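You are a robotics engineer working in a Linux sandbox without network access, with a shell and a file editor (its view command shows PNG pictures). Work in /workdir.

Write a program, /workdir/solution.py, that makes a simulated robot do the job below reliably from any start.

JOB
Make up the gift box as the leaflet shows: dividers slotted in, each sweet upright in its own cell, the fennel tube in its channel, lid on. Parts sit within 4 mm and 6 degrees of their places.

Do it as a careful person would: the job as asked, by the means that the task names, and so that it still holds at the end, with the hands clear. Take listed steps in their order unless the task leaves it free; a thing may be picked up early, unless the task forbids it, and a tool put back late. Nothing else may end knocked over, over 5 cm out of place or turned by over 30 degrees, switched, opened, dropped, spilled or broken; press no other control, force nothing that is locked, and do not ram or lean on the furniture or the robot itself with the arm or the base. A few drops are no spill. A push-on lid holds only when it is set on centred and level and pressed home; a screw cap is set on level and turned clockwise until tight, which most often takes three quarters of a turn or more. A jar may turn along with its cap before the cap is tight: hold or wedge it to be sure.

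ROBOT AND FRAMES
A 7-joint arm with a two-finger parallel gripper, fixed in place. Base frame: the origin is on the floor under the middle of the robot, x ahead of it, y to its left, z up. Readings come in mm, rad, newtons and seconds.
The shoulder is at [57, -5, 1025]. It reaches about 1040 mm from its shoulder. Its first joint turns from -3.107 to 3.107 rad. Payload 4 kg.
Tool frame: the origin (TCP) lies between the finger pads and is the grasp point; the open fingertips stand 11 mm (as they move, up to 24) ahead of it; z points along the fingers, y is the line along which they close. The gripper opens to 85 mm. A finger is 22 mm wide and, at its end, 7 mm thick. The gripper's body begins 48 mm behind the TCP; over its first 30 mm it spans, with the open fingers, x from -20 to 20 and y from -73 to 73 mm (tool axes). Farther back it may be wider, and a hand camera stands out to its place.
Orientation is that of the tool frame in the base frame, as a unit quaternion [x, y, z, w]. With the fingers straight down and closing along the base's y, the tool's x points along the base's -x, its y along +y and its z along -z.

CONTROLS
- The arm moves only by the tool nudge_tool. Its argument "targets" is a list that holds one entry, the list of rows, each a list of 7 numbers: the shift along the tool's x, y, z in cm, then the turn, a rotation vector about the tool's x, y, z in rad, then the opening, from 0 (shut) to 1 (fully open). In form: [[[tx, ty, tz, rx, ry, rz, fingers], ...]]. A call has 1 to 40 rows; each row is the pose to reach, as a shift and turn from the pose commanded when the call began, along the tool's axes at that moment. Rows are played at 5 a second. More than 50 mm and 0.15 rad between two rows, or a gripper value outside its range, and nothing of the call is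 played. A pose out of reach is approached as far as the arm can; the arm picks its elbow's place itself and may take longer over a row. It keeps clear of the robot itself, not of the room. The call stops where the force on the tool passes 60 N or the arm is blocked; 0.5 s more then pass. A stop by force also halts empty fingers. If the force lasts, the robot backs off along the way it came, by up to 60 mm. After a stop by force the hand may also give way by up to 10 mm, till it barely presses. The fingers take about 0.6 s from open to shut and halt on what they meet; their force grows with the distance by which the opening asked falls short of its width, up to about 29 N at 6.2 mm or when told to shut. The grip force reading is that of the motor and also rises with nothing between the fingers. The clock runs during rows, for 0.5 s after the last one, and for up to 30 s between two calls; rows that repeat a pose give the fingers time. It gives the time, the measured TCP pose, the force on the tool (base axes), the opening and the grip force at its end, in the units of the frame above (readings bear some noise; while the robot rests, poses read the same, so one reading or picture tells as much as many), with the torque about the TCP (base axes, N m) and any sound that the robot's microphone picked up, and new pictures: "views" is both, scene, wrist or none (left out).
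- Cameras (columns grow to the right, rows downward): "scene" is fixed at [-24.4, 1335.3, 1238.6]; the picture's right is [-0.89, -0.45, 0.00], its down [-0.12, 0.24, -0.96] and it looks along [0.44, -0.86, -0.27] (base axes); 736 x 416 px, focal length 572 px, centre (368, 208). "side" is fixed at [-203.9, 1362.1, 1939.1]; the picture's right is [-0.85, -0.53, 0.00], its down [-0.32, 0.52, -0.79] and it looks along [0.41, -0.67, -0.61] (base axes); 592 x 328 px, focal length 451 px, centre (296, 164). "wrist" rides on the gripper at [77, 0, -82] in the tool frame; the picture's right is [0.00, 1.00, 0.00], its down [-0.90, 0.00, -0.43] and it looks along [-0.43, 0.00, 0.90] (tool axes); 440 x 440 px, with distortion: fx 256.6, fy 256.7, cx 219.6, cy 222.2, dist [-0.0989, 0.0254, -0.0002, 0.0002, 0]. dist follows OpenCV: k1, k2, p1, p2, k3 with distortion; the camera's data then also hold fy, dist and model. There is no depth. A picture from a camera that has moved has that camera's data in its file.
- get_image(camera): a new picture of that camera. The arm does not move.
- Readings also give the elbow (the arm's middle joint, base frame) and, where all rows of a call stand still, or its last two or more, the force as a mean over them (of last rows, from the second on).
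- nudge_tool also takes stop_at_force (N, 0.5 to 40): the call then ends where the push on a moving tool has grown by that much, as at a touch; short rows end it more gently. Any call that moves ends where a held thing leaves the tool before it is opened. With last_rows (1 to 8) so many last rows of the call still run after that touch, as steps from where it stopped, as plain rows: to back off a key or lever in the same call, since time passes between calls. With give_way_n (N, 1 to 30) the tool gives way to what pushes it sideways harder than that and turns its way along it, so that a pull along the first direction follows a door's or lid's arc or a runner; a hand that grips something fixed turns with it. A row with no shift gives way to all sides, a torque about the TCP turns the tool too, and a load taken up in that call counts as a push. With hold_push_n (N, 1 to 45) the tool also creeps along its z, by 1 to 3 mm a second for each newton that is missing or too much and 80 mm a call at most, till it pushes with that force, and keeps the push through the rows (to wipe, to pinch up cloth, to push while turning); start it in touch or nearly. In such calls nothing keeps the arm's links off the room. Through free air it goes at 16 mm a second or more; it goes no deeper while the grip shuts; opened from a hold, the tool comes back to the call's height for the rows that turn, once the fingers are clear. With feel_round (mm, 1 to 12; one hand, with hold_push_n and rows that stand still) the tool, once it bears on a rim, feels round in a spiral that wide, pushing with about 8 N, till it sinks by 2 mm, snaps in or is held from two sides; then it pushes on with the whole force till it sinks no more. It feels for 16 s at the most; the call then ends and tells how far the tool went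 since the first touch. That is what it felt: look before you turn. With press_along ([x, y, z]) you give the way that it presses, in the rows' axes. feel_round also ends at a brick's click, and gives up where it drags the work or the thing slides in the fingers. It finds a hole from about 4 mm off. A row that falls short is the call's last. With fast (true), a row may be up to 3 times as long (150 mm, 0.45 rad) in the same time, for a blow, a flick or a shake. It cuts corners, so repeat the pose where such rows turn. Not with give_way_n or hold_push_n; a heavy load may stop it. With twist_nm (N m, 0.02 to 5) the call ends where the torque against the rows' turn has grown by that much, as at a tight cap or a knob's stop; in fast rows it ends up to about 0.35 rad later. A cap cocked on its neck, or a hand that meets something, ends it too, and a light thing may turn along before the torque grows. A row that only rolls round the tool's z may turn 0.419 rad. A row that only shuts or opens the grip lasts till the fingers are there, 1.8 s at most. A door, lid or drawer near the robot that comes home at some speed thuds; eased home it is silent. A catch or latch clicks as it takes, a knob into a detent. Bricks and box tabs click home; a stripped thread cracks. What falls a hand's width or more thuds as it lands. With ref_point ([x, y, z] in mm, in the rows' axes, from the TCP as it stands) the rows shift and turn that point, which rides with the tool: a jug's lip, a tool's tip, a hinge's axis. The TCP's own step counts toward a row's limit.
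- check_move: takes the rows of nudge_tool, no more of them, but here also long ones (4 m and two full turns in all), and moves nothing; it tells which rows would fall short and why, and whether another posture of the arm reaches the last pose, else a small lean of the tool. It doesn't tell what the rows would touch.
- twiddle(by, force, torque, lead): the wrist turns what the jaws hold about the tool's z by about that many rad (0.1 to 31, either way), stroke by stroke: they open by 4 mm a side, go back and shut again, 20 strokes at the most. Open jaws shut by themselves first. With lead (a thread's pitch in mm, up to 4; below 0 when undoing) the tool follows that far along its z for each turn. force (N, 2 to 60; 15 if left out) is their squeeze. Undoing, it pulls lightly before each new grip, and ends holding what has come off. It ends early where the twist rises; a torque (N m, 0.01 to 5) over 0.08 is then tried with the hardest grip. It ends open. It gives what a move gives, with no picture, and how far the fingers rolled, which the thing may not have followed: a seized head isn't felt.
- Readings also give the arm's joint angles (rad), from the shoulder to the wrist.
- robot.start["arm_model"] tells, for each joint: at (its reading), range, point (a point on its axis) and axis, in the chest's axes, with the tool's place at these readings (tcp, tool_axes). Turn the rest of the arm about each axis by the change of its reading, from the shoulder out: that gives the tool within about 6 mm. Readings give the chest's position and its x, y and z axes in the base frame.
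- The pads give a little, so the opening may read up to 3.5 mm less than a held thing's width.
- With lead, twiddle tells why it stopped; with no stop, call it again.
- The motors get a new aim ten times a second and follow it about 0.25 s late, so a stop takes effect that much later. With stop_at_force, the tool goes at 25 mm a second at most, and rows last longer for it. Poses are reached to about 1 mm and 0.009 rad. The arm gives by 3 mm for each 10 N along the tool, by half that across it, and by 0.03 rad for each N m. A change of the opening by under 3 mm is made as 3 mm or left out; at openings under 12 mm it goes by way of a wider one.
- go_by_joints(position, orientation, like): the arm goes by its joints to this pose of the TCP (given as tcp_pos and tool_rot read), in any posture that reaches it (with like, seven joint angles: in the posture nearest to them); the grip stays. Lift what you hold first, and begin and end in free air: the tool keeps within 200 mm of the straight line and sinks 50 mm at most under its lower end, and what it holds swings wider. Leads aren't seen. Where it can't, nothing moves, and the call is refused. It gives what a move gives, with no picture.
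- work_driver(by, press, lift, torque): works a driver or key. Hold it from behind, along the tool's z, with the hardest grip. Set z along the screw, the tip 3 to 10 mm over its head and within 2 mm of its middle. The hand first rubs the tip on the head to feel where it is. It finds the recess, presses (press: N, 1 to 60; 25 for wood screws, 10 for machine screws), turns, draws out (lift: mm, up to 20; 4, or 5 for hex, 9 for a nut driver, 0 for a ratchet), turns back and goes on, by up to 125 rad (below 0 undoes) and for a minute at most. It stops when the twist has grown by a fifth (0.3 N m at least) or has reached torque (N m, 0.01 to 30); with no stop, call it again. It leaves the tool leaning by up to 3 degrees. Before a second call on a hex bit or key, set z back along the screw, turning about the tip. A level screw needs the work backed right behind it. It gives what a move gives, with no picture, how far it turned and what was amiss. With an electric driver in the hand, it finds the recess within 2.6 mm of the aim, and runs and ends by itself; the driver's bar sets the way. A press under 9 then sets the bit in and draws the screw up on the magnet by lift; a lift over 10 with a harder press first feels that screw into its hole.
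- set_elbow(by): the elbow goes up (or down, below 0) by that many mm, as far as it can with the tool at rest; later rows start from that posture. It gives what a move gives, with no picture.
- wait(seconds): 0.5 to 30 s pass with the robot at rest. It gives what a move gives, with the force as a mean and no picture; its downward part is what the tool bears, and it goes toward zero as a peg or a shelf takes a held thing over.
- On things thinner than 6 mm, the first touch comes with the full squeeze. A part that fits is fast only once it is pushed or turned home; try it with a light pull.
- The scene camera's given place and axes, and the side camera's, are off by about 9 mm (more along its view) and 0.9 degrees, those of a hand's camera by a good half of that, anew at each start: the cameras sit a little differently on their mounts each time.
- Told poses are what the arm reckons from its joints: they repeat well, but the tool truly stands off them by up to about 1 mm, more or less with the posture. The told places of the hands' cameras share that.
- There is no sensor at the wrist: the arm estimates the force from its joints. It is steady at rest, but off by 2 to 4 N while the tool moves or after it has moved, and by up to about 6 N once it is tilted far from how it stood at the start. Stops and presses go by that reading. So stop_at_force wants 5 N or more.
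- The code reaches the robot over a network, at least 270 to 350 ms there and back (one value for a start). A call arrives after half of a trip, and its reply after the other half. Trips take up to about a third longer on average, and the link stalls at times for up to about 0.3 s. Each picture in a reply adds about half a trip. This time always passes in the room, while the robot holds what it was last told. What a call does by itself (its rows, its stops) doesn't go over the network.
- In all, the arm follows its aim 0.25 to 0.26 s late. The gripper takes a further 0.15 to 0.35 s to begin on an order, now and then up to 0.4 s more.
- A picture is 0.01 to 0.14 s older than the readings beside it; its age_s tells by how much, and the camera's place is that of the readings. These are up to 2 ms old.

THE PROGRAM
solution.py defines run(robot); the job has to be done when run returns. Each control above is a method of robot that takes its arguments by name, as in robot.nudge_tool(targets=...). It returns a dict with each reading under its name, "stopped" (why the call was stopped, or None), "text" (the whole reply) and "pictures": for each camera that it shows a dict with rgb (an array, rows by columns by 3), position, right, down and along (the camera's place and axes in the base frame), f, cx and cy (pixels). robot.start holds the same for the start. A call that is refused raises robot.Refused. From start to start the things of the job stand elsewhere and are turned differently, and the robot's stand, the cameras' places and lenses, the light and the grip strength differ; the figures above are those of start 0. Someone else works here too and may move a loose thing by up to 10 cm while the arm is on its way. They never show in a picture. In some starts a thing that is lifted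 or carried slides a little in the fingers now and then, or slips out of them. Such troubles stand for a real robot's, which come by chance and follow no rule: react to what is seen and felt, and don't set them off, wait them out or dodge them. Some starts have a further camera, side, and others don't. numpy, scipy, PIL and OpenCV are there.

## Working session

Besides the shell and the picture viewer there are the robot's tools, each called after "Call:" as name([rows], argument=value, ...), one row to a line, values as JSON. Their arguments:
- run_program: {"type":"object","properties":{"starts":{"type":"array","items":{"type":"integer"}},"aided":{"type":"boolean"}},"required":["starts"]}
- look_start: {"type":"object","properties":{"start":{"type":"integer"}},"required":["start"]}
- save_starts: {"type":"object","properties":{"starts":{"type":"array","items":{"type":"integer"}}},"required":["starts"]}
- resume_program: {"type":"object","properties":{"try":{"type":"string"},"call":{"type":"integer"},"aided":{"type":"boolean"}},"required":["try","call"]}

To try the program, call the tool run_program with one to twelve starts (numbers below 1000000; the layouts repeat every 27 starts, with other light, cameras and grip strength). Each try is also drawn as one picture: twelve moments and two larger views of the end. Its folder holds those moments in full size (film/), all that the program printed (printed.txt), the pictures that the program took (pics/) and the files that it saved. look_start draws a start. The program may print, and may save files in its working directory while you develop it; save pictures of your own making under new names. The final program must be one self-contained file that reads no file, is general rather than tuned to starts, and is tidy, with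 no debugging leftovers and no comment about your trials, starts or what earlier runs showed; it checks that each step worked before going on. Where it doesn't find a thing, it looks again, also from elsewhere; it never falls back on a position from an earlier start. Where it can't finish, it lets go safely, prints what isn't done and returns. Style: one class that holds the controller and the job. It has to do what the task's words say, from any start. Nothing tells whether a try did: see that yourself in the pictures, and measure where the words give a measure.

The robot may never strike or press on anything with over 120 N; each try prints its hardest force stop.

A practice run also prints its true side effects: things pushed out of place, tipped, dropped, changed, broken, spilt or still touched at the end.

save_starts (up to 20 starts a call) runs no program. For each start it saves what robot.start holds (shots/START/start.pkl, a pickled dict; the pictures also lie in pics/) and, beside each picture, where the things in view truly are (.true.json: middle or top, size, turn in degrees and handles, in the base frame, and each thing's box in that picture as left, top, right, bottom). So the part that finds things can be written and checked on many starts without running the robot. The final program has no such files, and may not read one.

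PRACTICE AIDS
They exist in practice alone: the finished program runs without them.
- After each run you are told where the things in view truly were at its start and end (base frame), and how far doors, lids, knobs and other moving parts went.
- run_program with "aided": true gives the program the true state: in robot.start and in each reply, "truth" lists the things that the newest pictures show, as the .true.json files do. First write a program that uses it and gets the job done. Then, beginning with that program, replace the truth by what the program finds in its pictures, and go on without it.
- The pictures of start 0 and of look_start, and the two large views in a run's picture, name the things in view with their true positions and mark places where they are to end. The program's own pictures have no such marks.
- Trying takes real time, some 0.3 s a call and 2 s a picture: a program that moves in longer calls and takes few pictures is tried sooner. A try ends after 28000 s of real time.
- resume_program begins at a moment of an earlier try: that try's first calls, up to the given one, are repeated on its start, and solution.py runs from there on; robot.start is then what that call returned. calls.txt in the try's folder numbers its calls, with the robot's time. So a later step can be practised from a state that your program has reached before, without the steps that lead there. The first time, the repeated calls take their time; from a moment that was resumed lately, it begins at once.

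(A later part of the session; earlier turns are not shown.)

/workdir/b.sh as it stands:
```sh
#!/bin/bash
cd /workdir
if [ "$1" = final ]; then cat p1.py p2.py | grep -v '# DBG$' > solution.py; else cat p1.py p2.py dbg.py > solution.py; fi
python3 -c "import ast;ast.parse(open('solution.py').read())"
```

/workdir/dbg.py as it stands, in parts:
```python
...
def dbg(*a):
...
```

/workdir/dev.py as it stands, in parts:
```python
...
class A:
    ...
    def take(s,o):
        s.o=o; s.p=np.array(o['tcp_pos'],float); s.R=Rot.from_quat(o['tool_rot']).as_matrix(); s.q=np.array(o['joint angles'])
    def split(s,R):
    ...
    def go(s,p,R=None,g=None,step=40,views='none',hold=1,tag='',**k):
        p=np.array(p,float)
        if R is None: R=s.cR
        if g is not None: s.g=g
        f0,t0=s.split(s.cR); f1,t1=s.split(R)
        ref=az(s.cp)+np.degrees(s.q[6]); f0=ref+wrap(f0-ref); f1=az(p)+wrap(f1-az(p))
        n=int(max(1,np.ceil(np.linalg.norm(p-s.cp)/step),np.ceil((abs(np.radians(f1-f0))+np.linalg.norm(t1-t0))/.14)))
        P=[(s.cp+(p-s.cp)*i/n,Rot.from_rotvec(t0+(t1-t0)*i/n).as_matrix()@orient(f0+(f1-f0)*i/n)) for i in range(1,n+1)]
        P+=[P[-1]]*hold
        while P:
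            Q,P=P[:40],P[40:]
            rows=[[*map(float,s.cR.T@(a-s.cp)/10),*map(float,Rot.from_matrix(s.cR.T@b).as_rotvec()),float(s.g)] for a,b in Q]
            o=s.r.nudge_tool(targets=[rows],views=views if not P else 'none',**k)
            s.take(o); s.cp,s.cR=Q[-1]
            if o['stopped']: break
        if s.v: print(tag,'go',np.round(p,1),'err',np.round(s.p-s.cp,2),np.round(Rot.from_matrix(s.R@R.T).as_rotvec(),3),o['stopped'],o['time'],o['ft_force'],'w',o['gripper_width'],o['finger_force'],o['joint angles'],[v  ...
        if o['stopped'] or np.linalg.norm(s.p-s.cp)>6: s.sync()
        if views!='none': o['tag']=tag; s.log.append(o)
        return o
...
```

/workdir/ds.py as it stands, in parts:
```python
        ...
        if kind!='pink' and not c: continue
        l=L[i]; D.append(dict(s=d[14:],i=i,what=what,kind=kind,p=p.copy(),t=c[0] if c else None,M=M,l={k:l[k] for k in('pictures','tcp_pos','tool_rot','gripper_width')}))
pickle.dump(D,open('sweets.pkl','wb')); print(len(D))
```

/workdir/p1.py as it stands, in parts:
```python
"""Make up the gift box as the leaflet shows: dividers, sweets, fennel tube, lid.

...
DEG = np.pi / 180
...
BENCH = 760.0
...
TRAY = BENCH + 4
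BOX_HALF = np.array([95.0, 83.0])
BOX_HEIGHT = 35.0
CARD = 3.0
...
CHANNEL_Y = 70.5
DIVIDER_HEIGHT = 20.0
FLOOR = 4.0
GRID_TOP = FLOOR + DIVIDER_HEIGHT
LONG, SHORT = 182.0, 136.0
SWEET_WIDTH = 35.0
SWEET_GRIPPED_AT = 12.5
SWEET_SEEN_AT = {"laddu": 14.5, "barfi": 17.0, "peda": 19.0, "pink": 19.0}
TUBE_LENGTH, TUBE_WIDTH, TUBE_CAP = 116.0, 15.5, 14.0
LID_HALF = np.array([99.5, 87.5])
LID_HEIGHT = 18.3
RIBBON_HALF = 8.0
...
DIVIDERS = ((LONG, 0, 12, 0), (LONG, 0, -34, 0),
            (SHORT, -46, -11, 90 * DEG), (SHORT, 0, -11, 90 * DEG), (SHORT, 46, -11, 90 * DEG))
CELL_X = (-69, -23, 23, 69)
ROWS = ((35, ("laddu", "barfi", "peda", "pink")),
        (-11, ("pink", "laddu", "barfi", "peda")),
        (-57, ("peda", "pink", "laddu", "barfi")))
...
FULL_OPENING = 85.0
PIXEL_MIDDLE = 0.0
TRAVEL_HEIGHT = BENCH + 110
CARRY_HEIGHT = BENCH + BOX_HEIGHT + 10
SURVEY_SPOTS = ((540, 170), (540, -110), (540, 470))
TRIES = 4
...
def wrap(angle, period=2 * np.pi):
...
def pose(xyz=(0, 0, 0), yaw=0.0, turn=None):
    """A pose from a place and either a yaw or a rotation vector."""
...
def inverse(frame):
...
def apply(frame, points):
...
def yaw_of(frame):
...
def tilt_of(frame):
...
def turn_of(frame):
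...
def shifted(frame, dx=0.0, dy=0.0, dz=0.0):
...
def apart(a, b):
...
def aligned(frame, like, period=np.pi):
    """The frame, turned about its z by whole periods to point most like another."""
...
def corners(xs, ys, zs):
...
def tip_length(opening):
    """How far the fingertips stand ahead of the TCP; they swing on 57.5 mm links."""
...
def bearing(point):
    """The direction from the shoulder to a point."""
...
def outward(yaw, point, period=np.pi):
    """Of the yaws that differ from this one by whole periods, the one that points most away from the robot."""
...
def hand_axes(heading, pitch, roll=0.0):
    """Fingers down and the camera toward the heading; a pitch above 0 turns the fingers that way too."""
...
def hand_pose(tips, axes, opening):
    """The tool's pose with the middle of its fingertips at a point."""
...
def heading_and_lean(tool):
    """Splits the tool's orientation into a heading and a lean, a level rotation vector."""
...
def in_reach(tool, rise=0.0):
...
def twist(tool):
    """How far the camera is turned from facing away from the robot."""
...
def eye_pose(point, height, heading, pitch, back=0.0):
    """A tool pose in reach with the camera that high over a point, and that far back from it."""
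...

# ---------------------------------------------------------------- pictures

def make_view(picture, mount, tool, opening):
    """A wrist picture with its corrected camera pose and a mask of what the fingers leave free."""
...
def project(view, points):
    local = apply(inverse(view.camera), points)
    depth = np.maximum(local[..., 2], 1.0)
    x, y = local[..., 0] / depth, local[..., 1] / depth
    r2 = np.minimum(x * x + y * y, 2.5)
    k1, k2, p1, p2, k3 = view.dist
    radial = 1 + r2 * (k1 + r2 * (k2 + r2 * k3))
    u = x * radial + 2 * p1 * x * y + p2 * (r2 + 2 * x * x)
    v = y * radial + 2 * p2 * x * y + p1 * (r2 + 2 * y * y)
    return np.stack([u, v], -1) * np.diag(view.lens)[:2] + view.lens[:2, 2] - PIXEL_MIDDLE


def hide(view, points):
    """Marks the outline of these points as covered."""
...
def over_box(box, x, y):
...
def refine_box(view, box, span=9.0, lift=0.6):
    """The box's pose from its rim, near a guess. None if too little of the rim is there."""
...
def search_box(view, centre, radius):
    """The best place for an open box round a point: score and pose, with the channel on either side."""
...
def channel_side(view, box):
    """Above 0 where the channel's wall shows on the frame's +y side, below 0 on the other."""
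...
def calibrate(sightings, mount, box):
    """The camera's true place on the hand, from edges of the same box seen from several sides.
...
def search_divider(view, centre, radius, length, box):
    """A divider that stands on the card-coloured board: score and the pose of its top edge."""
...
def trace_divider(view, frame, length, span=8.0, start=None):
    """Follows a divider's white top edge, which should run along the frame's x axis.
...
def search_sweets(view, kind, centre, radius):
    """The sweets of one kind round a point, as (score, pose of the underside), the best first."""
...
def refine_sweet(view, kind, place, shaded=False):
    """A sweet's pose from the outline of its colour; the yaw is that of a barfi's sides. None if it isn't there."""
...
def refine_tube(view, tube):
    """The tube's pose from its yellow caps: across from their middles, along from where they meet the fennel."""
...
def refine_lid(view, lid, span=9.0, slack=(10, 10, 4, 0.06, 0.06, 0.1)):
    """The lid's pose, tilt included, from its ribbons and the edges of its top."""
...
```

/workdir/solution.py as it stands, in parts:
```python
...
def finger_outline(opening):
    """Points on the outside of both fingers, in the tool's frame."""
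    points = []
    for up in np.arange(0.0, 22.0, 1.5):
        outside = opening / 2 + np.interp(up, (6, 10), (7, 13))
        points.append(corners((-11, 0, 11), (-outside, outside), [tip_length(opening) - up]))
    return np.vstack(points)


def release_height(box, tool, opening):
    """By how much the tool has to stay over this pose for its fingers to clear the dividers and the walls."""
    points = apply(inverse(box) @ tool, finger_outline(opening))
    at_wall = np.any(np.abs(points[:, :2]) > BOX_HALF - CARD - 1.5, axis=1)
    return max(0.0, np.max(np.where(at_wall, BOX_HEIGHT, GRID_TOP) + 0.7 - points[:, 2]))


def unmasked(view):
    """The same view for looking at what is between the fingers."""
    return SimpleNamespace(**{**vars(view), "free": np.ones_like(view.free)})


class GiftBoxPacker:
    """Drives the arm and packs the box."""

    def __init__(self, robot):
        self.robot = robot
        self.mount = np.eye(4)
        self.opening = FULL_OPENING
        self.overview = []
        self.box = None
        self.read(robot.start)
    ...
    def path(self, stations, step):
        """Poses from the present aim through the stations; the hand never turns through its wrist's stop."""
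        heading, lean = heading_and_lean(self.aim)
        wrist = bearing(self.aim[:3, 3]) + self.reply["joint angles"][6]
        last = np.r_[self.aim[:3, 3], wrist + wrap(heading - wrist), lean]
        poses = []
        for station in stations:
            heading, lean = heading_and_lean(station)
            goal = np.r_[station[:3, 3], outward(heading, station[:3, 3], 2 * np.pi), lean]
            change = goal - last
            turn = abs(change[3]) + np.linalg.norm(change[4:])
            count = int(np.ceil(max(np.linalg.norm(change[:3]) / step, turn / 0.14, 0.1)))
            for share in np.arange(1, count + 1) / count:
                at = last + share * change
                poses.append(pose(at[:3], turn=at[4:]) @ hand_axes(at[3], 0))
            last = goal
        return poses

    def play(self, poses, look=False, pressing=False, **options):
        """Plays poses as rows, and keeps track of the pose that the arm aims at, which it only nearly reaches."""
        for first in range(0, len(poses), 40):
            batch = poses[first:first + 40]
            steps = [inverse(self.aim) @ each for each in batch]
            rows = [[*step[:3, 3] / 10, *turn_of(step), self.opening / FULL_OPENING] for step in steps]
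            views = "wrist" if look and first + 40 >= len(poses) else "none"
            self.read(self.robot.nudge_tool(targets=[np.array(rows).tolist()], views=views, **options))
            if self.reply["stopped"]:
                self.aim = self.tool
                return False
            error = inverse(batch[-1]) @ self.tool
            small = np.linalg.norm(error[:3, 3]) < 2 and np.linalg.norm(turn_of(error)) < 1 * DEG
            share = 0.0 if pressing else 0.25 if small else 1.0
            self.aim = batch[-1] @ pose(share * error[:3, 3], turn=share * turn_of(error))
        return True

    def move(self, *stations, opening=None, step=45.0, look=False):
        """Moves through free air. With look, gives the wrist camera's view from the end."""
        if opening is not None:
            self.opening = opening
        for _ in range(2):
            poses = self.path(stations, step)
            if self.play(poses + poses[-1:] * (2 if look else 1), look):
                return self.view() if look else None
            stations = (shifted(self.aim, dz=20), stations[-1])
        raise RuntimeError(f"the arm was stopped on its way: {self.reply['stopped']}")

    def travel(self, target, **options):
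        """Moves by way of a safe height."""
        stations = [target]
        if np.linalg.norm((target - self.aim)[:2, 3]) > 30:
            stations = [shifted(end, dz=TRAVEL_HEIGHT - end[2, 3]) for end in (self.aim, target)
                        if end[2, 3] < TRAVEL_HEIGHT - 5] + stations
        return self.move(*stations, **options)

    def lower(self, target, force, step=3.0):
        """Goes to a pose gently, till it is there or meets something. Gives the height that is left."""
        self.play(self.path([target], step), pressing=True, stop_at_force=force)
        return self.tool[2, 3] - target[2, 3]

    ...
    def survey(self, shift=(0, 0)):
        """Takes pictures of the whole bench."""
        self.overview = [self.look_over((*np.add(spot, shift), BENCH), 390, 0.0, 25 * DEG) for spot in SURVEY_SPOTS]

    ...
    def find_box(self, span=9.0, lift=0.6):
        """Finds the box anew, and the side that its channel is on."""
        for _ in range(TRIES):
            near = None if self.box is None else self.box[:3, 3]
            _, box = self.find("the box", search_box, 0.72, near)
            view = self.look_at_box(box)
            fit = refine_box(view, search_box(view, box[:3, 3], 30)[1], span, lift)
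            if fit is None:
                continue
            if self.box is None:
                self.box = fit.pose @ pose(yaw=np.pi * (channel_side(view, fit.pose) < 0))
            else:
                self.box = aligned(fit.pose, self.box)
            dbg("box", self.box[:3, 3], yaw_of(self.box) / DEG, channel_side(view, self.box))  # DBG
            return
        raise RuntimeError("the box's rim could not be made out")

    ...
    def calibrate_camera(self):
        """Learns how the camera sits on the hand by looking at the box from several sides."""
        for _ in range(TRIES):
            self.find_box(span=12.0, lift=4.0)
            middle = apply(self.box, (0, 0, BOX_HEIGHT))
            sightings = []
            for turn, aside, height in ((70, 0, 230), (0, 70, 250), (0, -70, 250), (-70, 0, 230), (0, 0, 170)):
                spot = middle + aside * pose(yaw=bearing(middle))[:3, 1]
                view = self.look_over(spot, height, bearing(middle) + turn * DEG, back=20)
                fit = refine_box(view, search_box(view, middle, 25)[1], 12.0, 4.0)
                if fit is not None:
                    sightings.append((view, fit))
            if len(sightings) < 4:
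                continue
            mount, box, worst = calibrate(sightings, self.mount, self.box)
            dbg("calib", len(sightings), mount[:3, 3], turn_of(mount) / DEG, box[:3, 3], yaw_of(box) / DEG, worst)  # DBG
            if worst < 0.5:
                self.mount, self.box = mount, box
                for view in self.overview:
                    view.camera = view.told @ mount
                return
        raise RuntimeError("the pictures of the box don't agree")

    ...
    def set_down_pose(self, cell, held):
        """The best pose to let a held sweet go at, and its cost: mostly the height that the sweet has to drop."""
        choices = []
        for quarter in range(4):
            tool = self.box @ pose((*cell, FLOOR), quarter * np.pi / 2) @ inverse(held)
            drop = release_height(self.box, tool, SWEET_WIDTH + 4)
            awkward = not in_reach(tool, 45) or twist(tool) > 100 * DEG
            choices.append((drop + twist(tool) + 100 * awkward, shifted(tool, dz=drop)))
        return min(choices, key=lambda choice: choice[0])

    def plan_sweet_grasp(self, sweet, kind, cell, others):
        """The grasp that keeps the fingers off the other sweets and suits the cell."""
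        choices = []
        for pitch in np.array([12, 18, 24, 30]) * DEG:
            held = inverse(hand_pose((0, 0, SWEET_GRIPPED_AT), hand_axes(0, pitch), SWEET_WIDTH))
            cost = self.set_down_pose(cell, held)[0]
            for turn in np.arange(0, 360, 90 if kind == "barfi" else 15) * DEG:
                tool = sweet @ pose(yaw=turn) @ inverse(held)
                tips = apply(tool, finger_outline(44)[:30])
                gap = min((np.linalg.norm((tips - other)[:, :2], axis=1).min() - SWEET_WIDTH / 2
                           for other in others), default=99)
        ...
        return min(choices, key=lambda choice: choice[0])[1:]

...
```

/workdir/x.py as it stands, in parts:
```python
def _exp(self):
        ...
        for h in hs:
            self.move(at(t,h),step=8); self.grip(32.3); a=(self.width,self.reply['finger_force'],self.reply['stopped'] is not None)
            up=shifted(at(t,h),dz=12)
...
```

View /workdir/v/a.png

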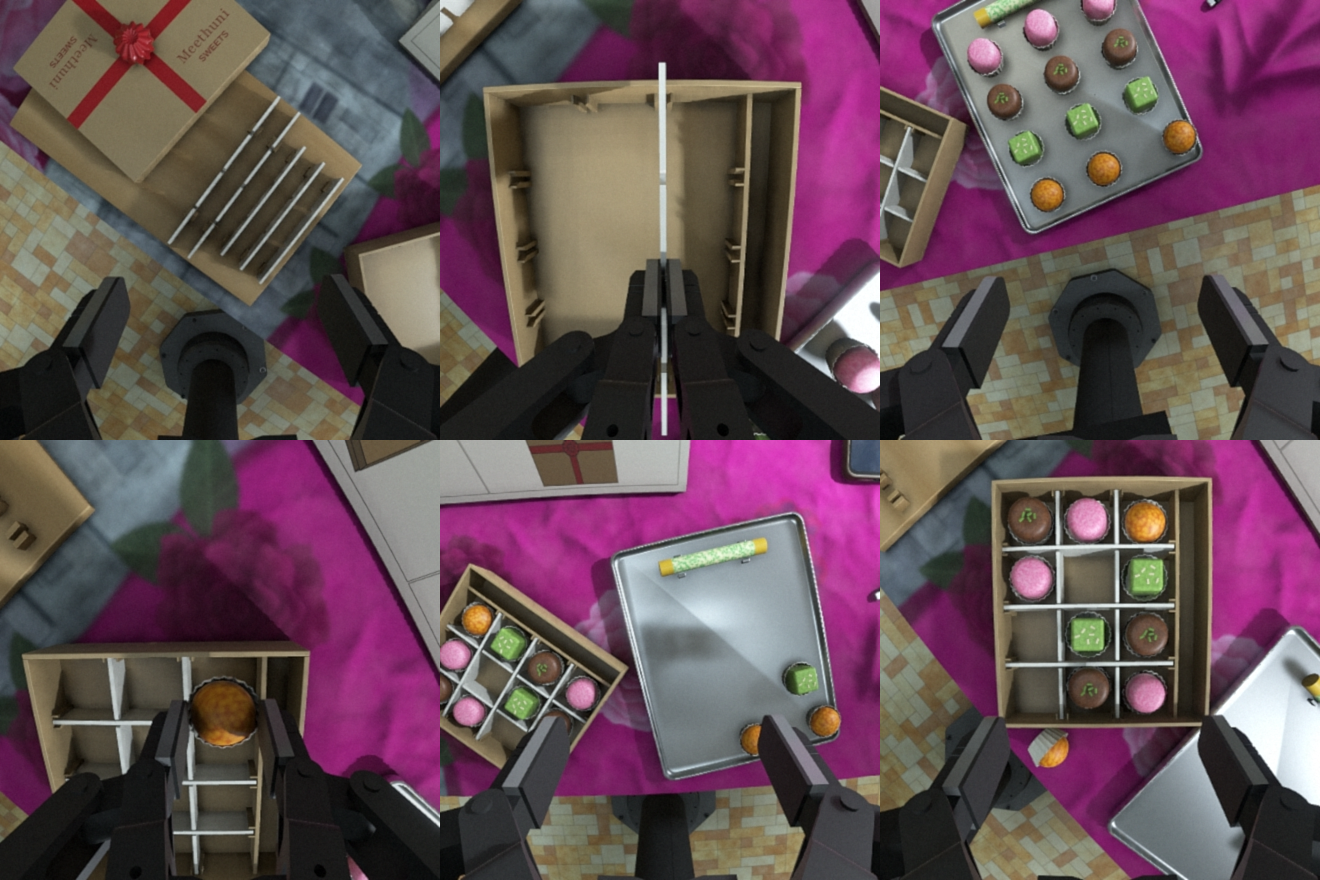

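```bash
cd /workdir && cp p2.py p2_draft.py && sed -i 's/^PIXEL_MIDDLE = 0.0\n//' p1.py && python3 - <<'E'
s=open('p1.py').read()
s=s.replace("PIXEL_MIDDLE = 0.0\n","").replace(" - PIXEL_MIDDLE","").replace("TUBE_LENGTH, TUBE_WIDTH, TUBE_CAP = 116.0, 15.5, 14.0","TUBE_LENGTH, TUBE_WIDTH, TUBE_CAP = 116.0, 15.5, 15.0")
open('p1.py','w').write(s)
E
cat > p2.py <<'E'


# ---------------------------------------------------------------- the job

def finger_outline(opening):
    """Points on the outside of both fingers, in the tool's frame."""
    points = []
    for up in np.arange(0.0, 22.0, 1.5):
        outside = opening / 2 + np.interp(up, (6, 10), (7, 13))
        points.append(corners((-11, 0, 11), (-outside, outside), [tip_length(opening) - up]))
    return np.vstack(points)


def release_height(box, tool, opening):
    """By how much the tool has to stay over this pose for its fingers to clear the dividers and the walls."""
    points = apply(inverse(box) @ tool, finger_outline(opening))
    at_wall = np.any(np.abs(points[:, :2]) > BOX_HALF - CARD - 1.5, axis=1)
    return max(0.0, np.max(np.where(at_wall, BOX_HEIGHT, GRID_TOP) + 0.7 - points[:, 2]))


def awkward(tool, rise):
    """Whether the hand can't work at this pose and that far above it."""
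    return not in_reach(tool, rise) or twist(tool) > 100 * DEG


def unmasked(view):
    """The same view for looking at what is between the fingers."""
    return SimpleNamespace(**{**vars(view), "free": np.ones_like(view.free)})


class GiftBoxPacker:
    """Drives the arm and packs the box."""

    def __init__(self, robot):
        self.robot = robot
        self.mount = np.eye(4)
        self.opening = FULL_OPENING
        self.sweet_grips = dict.fromkeys(SWEET_SEEN_AT, SWEET_WIDTH - 1.8)
        self.overview = []
        self.last_seen = {}
        self.box = self.box_view = self.load = self.lid_rest = None
        self.read(robot.start)
        self.aim = self.tool

    # ------------------------------------------------------------ moving

    def read(self, reply):
        self.reply = reply
        self.tool = pose(reply["tcp_pos"], turn=Rotation.from_quat(reply["tool_rot"]).as_rotvec())
        self.width = reply["gripper_width"]

    def path(self, stations, step):
        """Poses from the present aim through the stations; the hand never turns through its wrist's stop."""
        heading, lean = heading_and_lean(self.aim)
        wrist = bearing(self.aim[:3, 3]) + self.reply["joint angles"][6]
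        last = np.r_[self.aim[:3, 3], wrist + wrap(heading - wrist), lean]
        poses = []
        for station in stations:
            heading, lean = heading_and_lean(station)
            goal = np.r_[station[:3, 3], outward(heading, station[:3, 3], 2 * np.pi), lean]
            change = goal - last
            turn = abs(change[3]) + np.linalg.norm(change[4:])
            count = int(np.ceil(max(np.linalg.norm(change[:3]) / step, turn / 0.14, 0.1)))
            for share in np.arange(1, count + 1) / count:
                at = last + share * change
                poses.append(pose(at[:3], turn=at[4:]) @ hand_axes(at[3], 0))
            last = goal
        return poses

    def play(self, poses, look=False, pressing=False, **options):
        """Plays poses as rows, and keeps track of the pose that the arm aims at, which it only nearly reaches."""
        for first in range(0, len(poses), 40):
            batch = poses[first:first + 40]
            steps = [inverse(self.aim) @ each for each in batch]
            rows = [[*step[:3, 3] / 10, *turn_of(step), self.opening / FULL_OPENING] for step in steps]
            views = "wrist" if look and first + 40 >= len(poses) else "none"
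            self.read(self.robot.nudge_tool(targets=[np.array(rows).tolist()], views=views, **options))
            if self.load and self.width < max(self.opening, 1.0):
                dbg("LOST", self.load.name, self.tool[:3, 3], self.width, self.opening)  # DBG
                self.last_seen[self.load.name] = self.tool[:3, 3]
                self.load = None
            if self.reply["stopped"]:
                self.aim = self.tool
                return False
            error = inverse(batch[-1]) @ self.tool
            small = np.linalg.norm(error[:3, 3]) < 2 and np.linalg.norm(turn_of(error)) < 1 * DEG
            share = 0.0 if pressing else 0.25 if small else 1.0
            self.aim = batch[-1] @ pose(share * error[:3, 3], turn=share * turn_of(error))
        return True

    def move(self, *stations, opening=None, step=45.0, look=False):
        """Moves through free air. With look, gives the wrist camera's view from the end."""
        if opening is not None:
            self.opening = opening
        for _ in range(3):
            poses = self.path(stations, step)
            if self.play(poses + poses[-1:] * (2 if look else 1), look):
                return self.view() if look else None
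            stations = (shifted(self.aim, dz=20), *stations[-2:])
        raise RuntimeError(f"the arm was stopped on its way: {self.reply['stopped']}")

    def travel(self, target, **options):
        """Moves by way of a safe height."""
        stations = [target]
        if np.linalg.norm((target - self.aim)[:2, 3]) > 30:
            stations = [shifted(end, dz=TRAVEL_HEIGHT - end[2, 3]) for end in (self.aim, target)
                        if end[2, 3] < TRAVEL_HEIGHT - 5] + stations
        return self.move(*stations, **options)

    def lower(self, target, force=7.0, step=3.0):
        """Goes to a pose gently, till it is there or meets something. Gives the height that is left."""
        self.play(self.path([target], step), pressing=True, stop_at_force=force)
        dbg("  lower", self.tool[2, 3] - target[2, 3], self.reply["ft_force"], (self.reply["stopped"] or "")[:50])  # DBG
        return self.tool[2, 3] - target[2, 3]

    def rise(self, height, **options):
        return self.move(shifted(self.aim, dz=height), step=12.0, **options)

    def feel_home(self, seat, clear, force, offsets):
        """Presses the load into its seat from a clear height; where it catches, tries a little to the side."""
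        for offset in offsets:
            aim = pose(offset) @ seat
            self.move(shifted(self.aim, dz=seat[2, 3] + clear - self.aim[2, 3]), shifted(aim, dz=clear), step=3.0)
            if self.load and self.lower(shifted(aim, dz=-7), force, 2.0) < 7 + 5:
                return True
        return False

    # ------------------------------------------------------------ holding

    def grip(self, opening):
        self.opening = opening
        for _ in range(3):
            if self.play([self.aim] * 4, pressing=True):
                break

    def grip_sweet(self, kind):
        """Shuts on a sweet with too little force to dent it. False if it isn't there."""
        asked = self.sweet_grips[kind]
        for _ in range(4):
            self.grip(asked)
            force = self.reply["finger_force"]
            dbg("  grip", asked, self.width, force)  # DBG
            if 2 <= force <= 6.5 and self.width > asked:
                self.sweet_grips[kind] = asked + (force - 4) / 12
                return True
            self.grip(asked + 7)
            asked += np.clip((force - 4) / 5, -0.8, 2.0)
        return False

    def lift(self, name, thing, outline, height):
        """Lifts what the fingers have shut on, given its pose and its outline in that frame. False if it isn't held."""
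        self.load = SimpleNamespace(name=name, held=inverse(self.tool) @ thing, outline=outline,
                                    taken_at=self.aim, width=self.width)
        self.rise(height)
        return self.load is not None

    def let_go(self, opening):
        self.load = None
        self.grip(opening)
        self.rise(35)

    def put_back(self):
        """Sets the load down where it was taken."""
        load = self.load
        if load:
            self.rise(30)
            self.travel(shifted(load.taken_at, dz=45))
            self.lower(load.taken_at)
            self.let_go(load.width + 9)

    # ------------------------------------------------------------ looking

    def view(self):
        view = make_view(self.reply["pictures"]["wrist"], self.mount, self.tool, self.width)
        if self.load:
            hide(view, apply(self.tool @ self.load.held, self.load.outline))
        return view

    def look_over(self, point, height, heading=None, pitch=20 * DEG, back=0.0):
        heading = bearing(point) if heading is None else heading
        opening = None if self.load else FULL_OPENING
        if self.aim[2, 3] < TRAVEL_HEIGHT - 50:
            self.rise(30)
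        return self.travel(eye_pose(point, height, heading, pitch, back), opening=opening, look=True)

    def survey(self, shift=(0, 0)):
        """Takes pictures of the whole bench."""
        self.overview = [self.look_over((*np.add(spot, shift), BENCH), 390, 0.0, 25 * DEG) for spot in SURVEY_SPOTS]

    def find(self, name, search, least):
        """Finds a thing from close by: where it was last seen, else where pictures of the whole bench show it."""
        near = self.last_seen.get(name)
        for shift in (None, (0, 0), (70, -90), (-30, 90)):
            if shift:
                self.survey(shift)
            if shift or near is None:
                found = [search(view, view.camera[:3, 3] + [60, 0, 0], 240) for view in self.overview]
                near = max(found, key=lambda entry: entry[0])[1][:3, 3]
            view = self.look_over((*near[:2], BENCH), 290, back=25)
            score, place = search(view, near, 160)
            dbg("find", name, round(score, 2), place[:2, 3], yaw_of(place) / DEG)  # DBG
            if score >= least:
                self.last_seen[name] = place[:3, 3]
                return view, place
        raise RuntimeError(f"no {name} was found")

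    # ------------------------------------------------------------ the box

    def look_at_box(self, box):
        middle = apply(box, (0, 0, BOX_HEIGHT))
        return self.look_over(middle, 200, outward(yaw_of(box), middle, np.pi / 2), back=25)

    def find_box(self, span=9.0, lift=0.6):
        """Finds the box anew, and the side that its channel is on."""
        for _ in range(TRIES):
            _, box = self.find("box", search_box, 0.6)
            view = self.look_at_box(box)
            fit = refine_box(view, search_box(view, box[:3, 3], 30)[1], span, lift)
            if fit is None or len(fit.hits) < 60:
                self.last_seen.pop("box")
                self.survey()
                continue
            box = pose((*fit.pose[:2, 3], BENCH), yaw_of(fit.pose))
            if self.box is None:
                self.box = box @ pose(yaw=np.pi * (channel_side(view, fit.pose) < 0))
            self.box, self.box_view = aligned(box, self.box), view
            dbg("box", self.box[:3, 3], yaw_of(self.box) / DEG, channel_side(view, self.box), len(fit.hits))  # DBG
            return
        raise RuntimeError("the box's rim could not be made out")

    def calibrate_camera(self):
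        """Learns how the camera sits on the hand by looking at the box from several sides."""
        for _ in range(TRIES):
            self.find_box(span=12.0, lift=4.0)
            middle = apply(self.box, (0, 0, BOX_HEIGHT))
            sightings = []
            for turn, aside, height in ((70, 0, 230), (0, 70, 250), (0, -70, 250), (-70, 0, 230), (0, 0, 170)):
                spot = middle + aside * pose(yaw=bearing(middle))[:3, 1]
                view = self.look_over(spot, height, bearing(middle) + turn * DEG, back=20)
                fit = refine_box(view, search_box(view, middle, 25)[1], 12.0, 4.0)
                if fit is not None:
                    sightings.append((view, fit))
            if len(sightings) < 4:
                continue
            mount, box, worst = calibrate(sightings, self.mount, self.box)
            dbg("calib", len(sightings), mount[:3, 3], turn_of(mount) / DEG, box[:3, 3], yaw_of(box) / DEG, worst)  # DBG
            if worst < 0.5:
                self.mount, self.box = mount, box
                for view in self.overview:
                    view.camera = view.told @ mount
                return
        raise RuntimeError("the pictures of the box don't agree")

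    def box_in(self, view, within, least_hits=0):
        """The box's pose as a view shows it, or None unless that is near where it was."""
        fit = refine_box(view, self.box, 6.0)
        dbg("  box", fit and (fit.pose[:3, 3], yaw_of(fit.pose) / DEG, len(fit.hits)))  # DBG
        if fit is None or len(fit.hits) < least_hits or apart(fit.pose, self.box) > within:
            return None
        return pose((*fit.pose[:2, 3], BENCH), yaw_of(fit.pose))

    def check_box(self):
        """Takes a new picture of the whole box and brings its pose up to date."""
        self.box_view = self.look_at_box(self.box)
        box = self.box_in(self.box_view, 6.0, 70)
        if box is None:
            self.find_box()
        else:
            self.box = box

    def hover(self, place, bottom, go):
        """Brings the load over the box, which may have been moved meanwhile. Gives the view from there.

        Place gives the tool's goal from the load's pose in the hand, bottom is the height to keep
        the load at, and go is the way to move. Gives None if the load is lost.
        """
        unmoved = False
        for _ in range(TRIES):
            if not self.load:
                return None
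            goal, before = place(self.load.held), self.box
            lowest = apply(goal @ self.load.held, self.load.outline)[:, 2].min()
            view = go(shifted(goal, dz=bottom - lowest), step=25.0, look=True)
            if self.load and (unmoved or self.box_in(view, 4.0) is not None):
                return view
            self.check_box()
            unmoved = apart(before, self.box) < 3
        raise RuntimeError("the box does not stay in its place")

    # ------------------------------------------------------------ the dividers

    def divider_is_in(self, length, x, y, yaw):
        place = self.box @ pose((x, y, GRID_TOP), yaw)
        trace = trace_divider(self.box_view, place, length, 4.0)
        dbg("  divider?", trace and (apply(inverse(place), trace.pose[:3, 3]), trace.ends, trace.share))  # DBG
        return (trace is not None and trace.share > 0.4 and apart(trace.pose, place) < 2.5
                and abs(wrap(yaw_of(trace.pose) - yaw_of(place))) < 2 * DEG)

    def take_divider(self, length):
        """Lifts a divider out of its rack. The load's frame is the middle of its top edge."""
        _, top = self.find("divider", lambda *where: search_divider(*where, length, self.box), 0.8)
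        heading = outward(yaw_of(top), top[:3, 3])
        top = pose(top[:3, 3], heading)
        trace = trace_divider(self.look_over(top[:3, 3], 160, heading, 15 * DEG, back=-12), top, length)
        dbg("  trace", trace and (trace.ends, trace.share))  # DBG
        if trace is None or None in trace.ends or abs(trace.ends[1] - trace.ends[0] - length) > 5:
            return False
        top = trace.pose @ pose((np.mean(trace.ends), 0, 0))
        grasp = hand_pose(apply(top, (1, 0, -9)), hand_axes(yaw_of(top), 15 * DEG), CARD)
        self.move(shifted(grasp, dz=22), opening=13.0)
        if self.lower(grasp) > 2:
            return False
        self.grip(0.0)
        return self.lift("divider", top, corners((-length / 2 - 2, length / 2 + 2), (-4, 4), (0, -DIVIDER_HEIGHT)), 45)

    def see_held_divider(self, view, length):
        """Corrects the divider's pose in the hand from the half of it that shows."""
        expected = view.tool @ self.load.held
        trace = trace_divider(unmasked(view), expected, length, 4.0, start=20.0)
        dbg("  held", trace and (apply(inverse(expected), trace.pose[:3, 3]), wrap(yaw_of(trace.pose) - yaw_of(expected)) / DEG, trace.ends, trace.share))  # DBG
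        if trace is not None:
            along = 0.0 if trace.ends[1] is None else trace.ends[1] - length / 2
            self.load.held = inverse(view.tool) @ trace.pose @ pose((along, 0, 0))

    def slot_divider(self, length, x, y, yaw):
        def seat(held):
            top = self.box @ pose((x, y, GRID_TOP), yaw)
            return pose(top[:3, 3], outward(yaw_of(top), top[:3, 3])) @ inverse(held)

        if not self.take_divider(length):
            return
        for _ in range(3):
            view = self.hover(seat, CARRY_HEIGHT, self.travel)
            if view is None:
                return
            before = seat(self.load.held)
            self.see_held_divider(view, length)
            box = self.box_in(view, 2.0)
            self.box = self.box if box is None else box
            if apart(before, seat(self.load.held)) < 0.6:
                break
        held = self.load.held
        top = seat(held) @ held
        # Off its seat, the divider's ends pass the rim with room to spare.
        if length == LONG:
            askew = top @ pose(yaw=-12 * DEG * np.sign(wrap(yaw_of(top) - bearing(top[:3, 3]))))
        else:
            askew = pose(3 * self.box[:3, 1]) @ top
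        self.move(shifted(askew, dz=37) @ inverse(held))
        offsets = [aside * top[:3, 1] for aside in (0, 0.9, -0.9, 1.8, -1.8)]
        if self.lower(shifted(askew, dz=24) @ inverse(held), 8) < 2 and self.feel_home(seat(held), 24, 12, offsets):
            self.let_go(13.0)
        self.put_back()

    # ------------------------------------------------------------ the sweets

    def sweet_is_in(self, kind, cell):
        place = self.box @ pose((*cell, FLOOR))
        sweet = refine_sweet(self.box_view, kind, place[:3, 3])
        dbg("  sweet?", kind, None if sweet is None else (apply(inverse(place), sweet[:3, 3])[:2], wrap(yaw_of(sweet) - yaw_of(self.box), np.pi / 2) / DEG, refine_sweet.body))  # DBG
        return sweet is not None

    def set_down_pose(self, cell, held):
        """The best pose to let a held sweet go at, and its cost: mostly the height that the sweet has to drop."""
        choices = []
        for quarter in range(4):
            tool = self.box @ pose((*cell, FLOOR), quarter * np.pi / 2) @ inverse(held)
            drop = release_height(self.box, tool, SWEET_WIDTH + 4)
            choices.append((drop + twist(tool) + 100 * awkward(tool, 45), shifted(tool, dz=drop)))
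        return min(choices, key=lambda choice: choice[0])

    def plan_sweet_grasp(self, sweet, kind, cell, others):
        """The grasp that keeps the fingers off the other sweets and suits the cell."""
        choices = []
        for pitch in np.array([12, 18, 24, 30]) * DEG:
            held = inverse(hand_pose((0, 0, SWEET_GRIPPED_AT), hand_axes(0, pitch), SWEET_WIDTH))
            cost = self.set_down_pose(cell, held)[0]
            for turn in np.arange(0, 360, 90 if kind == "barfi" else 15) * DEG:
                turned = sweet @ pose(yaw=turn)
                tool = turned @ inverse(held)
                tips = apply(tool, finger_outline(44)[:30])
                gap = min((np.linalg.norm((tips - other)[:, :2], axis=1).min() - SWEET_WIDTH / 2
                           for other in others), default=99)
                choices.append((cost + 2 * twist(tool) + 3 * max(0, 8 - gap) + 100 * awkward(tool, 45), tool, turned))
        return min(choices, key=lambda choice: choice[0])[1:]

    def take_sweet(self, kind, cell):
        """Lifts a loose sweet. The load's frame is the middle of its underside."""
        def search(view, centre, radius):
            loose = [(score, sweet) for score, sweet in search_sweets(view, kind, centre, radius)
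                     if not over_box(self.box, sweet[0, 3], sweet[1, 3])]
            return max(loose, key=lambda entry: entry[0], default=(0.0, pose(centre)))

        _, sweet = self.find(kind, search, 0.74)
        view = self.look_over(sweet[:3, 3], 185, pitch=15 * DEG)
        sweet = refine_sweet(view, kind, sweet[:3, 3])
        if sweet is None:
            dbg("  GONE")  # DBG
            return False
        others = [other[:3, 3] for each in SWEET_SEEN_AT for score, other in search_sweets(view, each, sweet[:3, 3], 75)
                  if score > 0.55 and apart(other, sweet) > 20]
        grasp, sweet = self.plan_sweet_grasp(sweet, kind, cell, others)
        dbg("sweet", kind, sweet[:3, 3], len(others), np.array(heading_and_lean(grasp)[0]) / DEG, np.linalg.norm(heading_and_lean(grasp)[1]) / DEG, refine_sweet.body, search(view, sweet[:3, 3], 10)[0])  # DBG
        view = self.move(shifted(grasp, dz=24), opening=44.0, look=True)
        seen = refine_sweet(unmasked(view), kind, sweet[:3, 3], shaded=True)
        dbg("  there", None if seen is None else (apply(inverse(sweet), seen[:3, 3])[:2], refine_sweet.body))  # DBG
        if seen is None or apart(seen, sweet) > 4 or self.lower(grasp) > 2 or not self.grip_sweet(kind):
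            return False
        half = SWEET_WIDTH / 2 + 2
        return self.lift(kind, pose(apply(self.tool @ inverse(grasp), sweet[:3, 3]), yaw_of(sweet)),
                         corners((-half, half), (-half, half), (0, 28)), CARRY_HEIGHT - TRAY)

    def place_sweet(self, kind, cell):
        def release(held):
            return self.set_down_pose(cell, held)[1]

        view = self.take_sweet(kind, cell) and self.hover(release, CARRY_HEIGHT, self.move)
        if not view:
            return
        expected = view.tool @ self.load.held
        seen = refine_sweet(unmasked(view), kind, expected[:3, 3], shaded=True)
        dbg("  held", None if seen is None else (apply(inverse(expected), seen[:3, 3])[:2], refine_sweet.body), self.width, self.reply["finger_force"])  # DBG
        if seen is not None and apart(seen, expected) > 2.5:
            self.load.held = self.load.held @ pose((apply(inverse(expected), seen[:3, 3])[0], 0, 0))
            self.move(pose((*(release(self.load.held) - self.aim)[:2, 3], 0)) @ self.aim)
        if self.load and self.lower(release(self.load.held)) < 2:
            self.let_go(SWEET_WIDTH + 4)
        self.put_back()

    # ------------------------------------------------------------ the tube

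    def tube_place(self):
        return self.box @ pose((0, CHANNEL_Y, FLOOR + TUBE_WIDTH / 2))

    def tube_is_in(self):
        place = self.tube_place()
        tube = refine_tube(self.look_over(place[:3, 3], 200, outward(yaw_of(place), place[:3, 3])), place)
        dbg("  tube?", None if tube is None else (apply(inverse(place), tube[:3, 3]), refine_tube.length))  # DBG
        return tube is not None

    def tube_hand(self, tube, pitches, rise):
        """The most upright pose in reach for the hand on the tube, and its pitch."""
        choices = []
        for pitch in pitches:
            for roll in np.arange(-20, 21, 2) * DEG:
                axes = hand_axes(outward(yaw_of(tube), tube[:3, 3]), pitch, roll)
                tool = hand_pose(tube[:3, 3] + 4 * axes[:3, 2], axes, TUBE_WIDTH)
                choices.append((pitch + abs(roll) + 100 * (not in_reach(tool, rise)), tool, pitch))
        return min(choices, key=lambda choice: choice[0])[1:]

    def lay_tube(self):
        _, tube = self.find("fennel tube", search_tube, 0.65)
        tube = refine_tube(self.look_over(tube[:3, 3], 175, outward(yaw_of(tube), tube[:3, 3]), 15 * DEG), tube)
        if tube is None:
            return
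        grasp, pitch = self.tube_hand(tube, np.arange(0, 25, 4) * DEG, 40)
        dbg("tube", tube[:3, 3], yaw_of(tube) / DEG, heading_and_lean(grasp)[1] / DEG)  # DBG
        seen = refine_tube(unmasked(self.move(shifted(grasp, dz=25), opening=25.0, look=True)), tube)
        dbg("  there", None if seen is None else apply(inverse(tube), seen[:3, 3]))  # DBG
        if self.lower(grasp) > 2:
            return
        self.grip(TUBE_WIDTH - 2)
        half = TUBE_WIDTH / 2
        outline = corners((-TUBE_LENGTH / 2, TUBE_LENGTH / 2), (-half, half), (-half, half))
        if not self.lift("fennel tube", tube, outline, CARRY_HEIGHT - TRAY):
            return
        tool = self.tube_hand(self.tube_place(), [pitch], 60)[0]
        self.load.held = inverse(tool) @ aligned(self.tube_place(), tool)

        def release(held):
            tool = aligned(self.tube_place(), facing) @ inverse(held)
            return shifted(tool, dz=release_height(self.box, tool, TUBE_WIDTH + 5))

        facing = tool @ self.load.held
        view = self.hover(release, CARRY_HEIGHT, self.move)
        if view is None:
            return
        expected = view.tool @ self.load.held
        seen = refine_tube(unmasked(view), expected)
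        dbg("  held", None if seen is None else apply(inverse(expected), seen[:3, 3]), self.width, self.reply["finger_force"])  # DBG
        if self.lower(release(self.load.held)) < 2:
            self.let_go(TUBE_WIDTH + 5)
        self.put_back()

    # ------------------------------------------------------------ the lid

    def lid_seat(self, held):
        return min((self.box @ pose((0, 0, LID_ON), half) @ inverse(held) for half in (0, np.pi)), key=twist)

    def lid_is_on(self):
        place = self.box @ pose((0, 0, LID_ON))
        fit = refine_lid(self.look_at_box(self.box), place)
        dbg("  lid?", fit and (apply(inverse(place), fit.pose[:3, 3]), turn_of(inverse(place) @ fit.pose) / DEG, len(fit.hits)))  # DBG
        return fit is not None and apart(fit.pose, place) < 3.5 and tilt_of(fit.pose) < 1.5 * DEG

    def take_lid(self):
        """Lifts the lid by its bow. The load's frame is the middle of its top."""
        view, lid = self.find("lid", search_lid, 0.6)
        fit = refine_lid(view, lid)
        if fit is None:
            return False
        lid = fit.pose
        dbg("lid", lid[:3, 3], turn_of(lid) / DEG)  # DBG
        choices = []
        for pitch in np.arange(10, 42, 2) * DEG:
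            for turn in np.arange(0, 360, 10) * DEG:
                held = inverse(hand_pose((0, 0, 2 + 11 * np.sin(pitch)), hand_axes(turn, pitch), 32))
                tool, seat = lid @ inverse(held), self.lid_seat(held)
                choices.append((4 * pitch + twist(tool) + twist(seat) + 100 * (awkward(tool, 50) + awkward(seat, 40)), tool))
        grasp = min(choices, key=lambda choice: choice[0])[1]
        fit = refine_lid(self.travel(shifted(grasp, dz=30), opening=55.0, look=True), lid)
        dbg("  there", fit and (apply(inverse(lid), fit.pose[:3, 3]), len(fit.hits)))  # DBG
        if fit is None or apart(fit.pose, lid) > 4 or self.lower(grasp) > 2:
            return False
        self.grip(0.0)
        return self.lift("lid", lid, np.zeros((1, 3)), 50)

    def close_lid(self):
        if not self.take_lid():
            return
        for _ in range(2):
            view = self.travel(shifted(self.lid_seat(self.load.held), dz=25), step=25.0, look=True)
            if not self.load:
                return
            fit = refine_lid(view, view.tool @ self.load.held)
            dbg("  held", fit and ((inverse(view.tool @ self.load.held) @ fit.pose)[:3, 3], turn_of(inverse(view.tool @ self.load.held) @ fit.pose) / DEG, len(fit.hits)), self.width)  # DBG
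            if fit is not None:
                self.load.held = inverse(view.tool) @ fit.pose
        offsets = [self.box[:3, :3] @ (x, y, 0) for x, y in ((0, 0), (1.5, 1.5), (-1.5, -1.5), (1.5, -1.5), (-1.5, 1.5))]
        if self.feel_home(self.lid_seat(self.load.held), 22, 15, offsets):
            self.let_go(50.0)
        self.put_back()

    # ------------------------------------------------------------ the steps

    def run(self):
        self.survey()
        self.calibrate_camera()
        self.check_box()
        for divider in DIVIDERS:
            for _ in range(TRIES):
                self.slot_divider(*divider)
                self.check_box()
                if self.divider_is_in(*divider):
                    break
            else:
                raise RuntimeError("divider")
        for y, kinds in ROWS:
            for x, kind in zip(CELL_X, kinds):
                for _ in range(TRIES):
                    self.place_sweet(kind, (x, y))
                    self.check_box()
                    if self.sweet_is_in(kind, (x, y)):
                        break
                else:
                    raise RuntimeError("sweet")
        for _ in range(TRIES):
            self.lay_tube()
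            self.check_box()
            if self.tube_is_in():
                break
        self.check_box()
        for _ in range(2):
            self.close_lid()
            if self.lid_is_on():
                break


def run(robot):
    GiftBoxPacker(robot).run()
E
sed -i 's/^LID_HEIGHT = 18.3/LID_HEIGHT = 18.3\nLID_ON = BOX_HEIGHT + 2.5/' p1.py && ./b.sh && python3 -c "import solution" ; rm -f dbg.txt; cat runs/009_start0/calls.txt | head -5
```

```text
1 6.3 s nudge_tool
2 9.1 s nudge_tool
3 13.1 s nudge_tool
4 18.4 s nudge_tool
5 21.7 s nudge_tool
```

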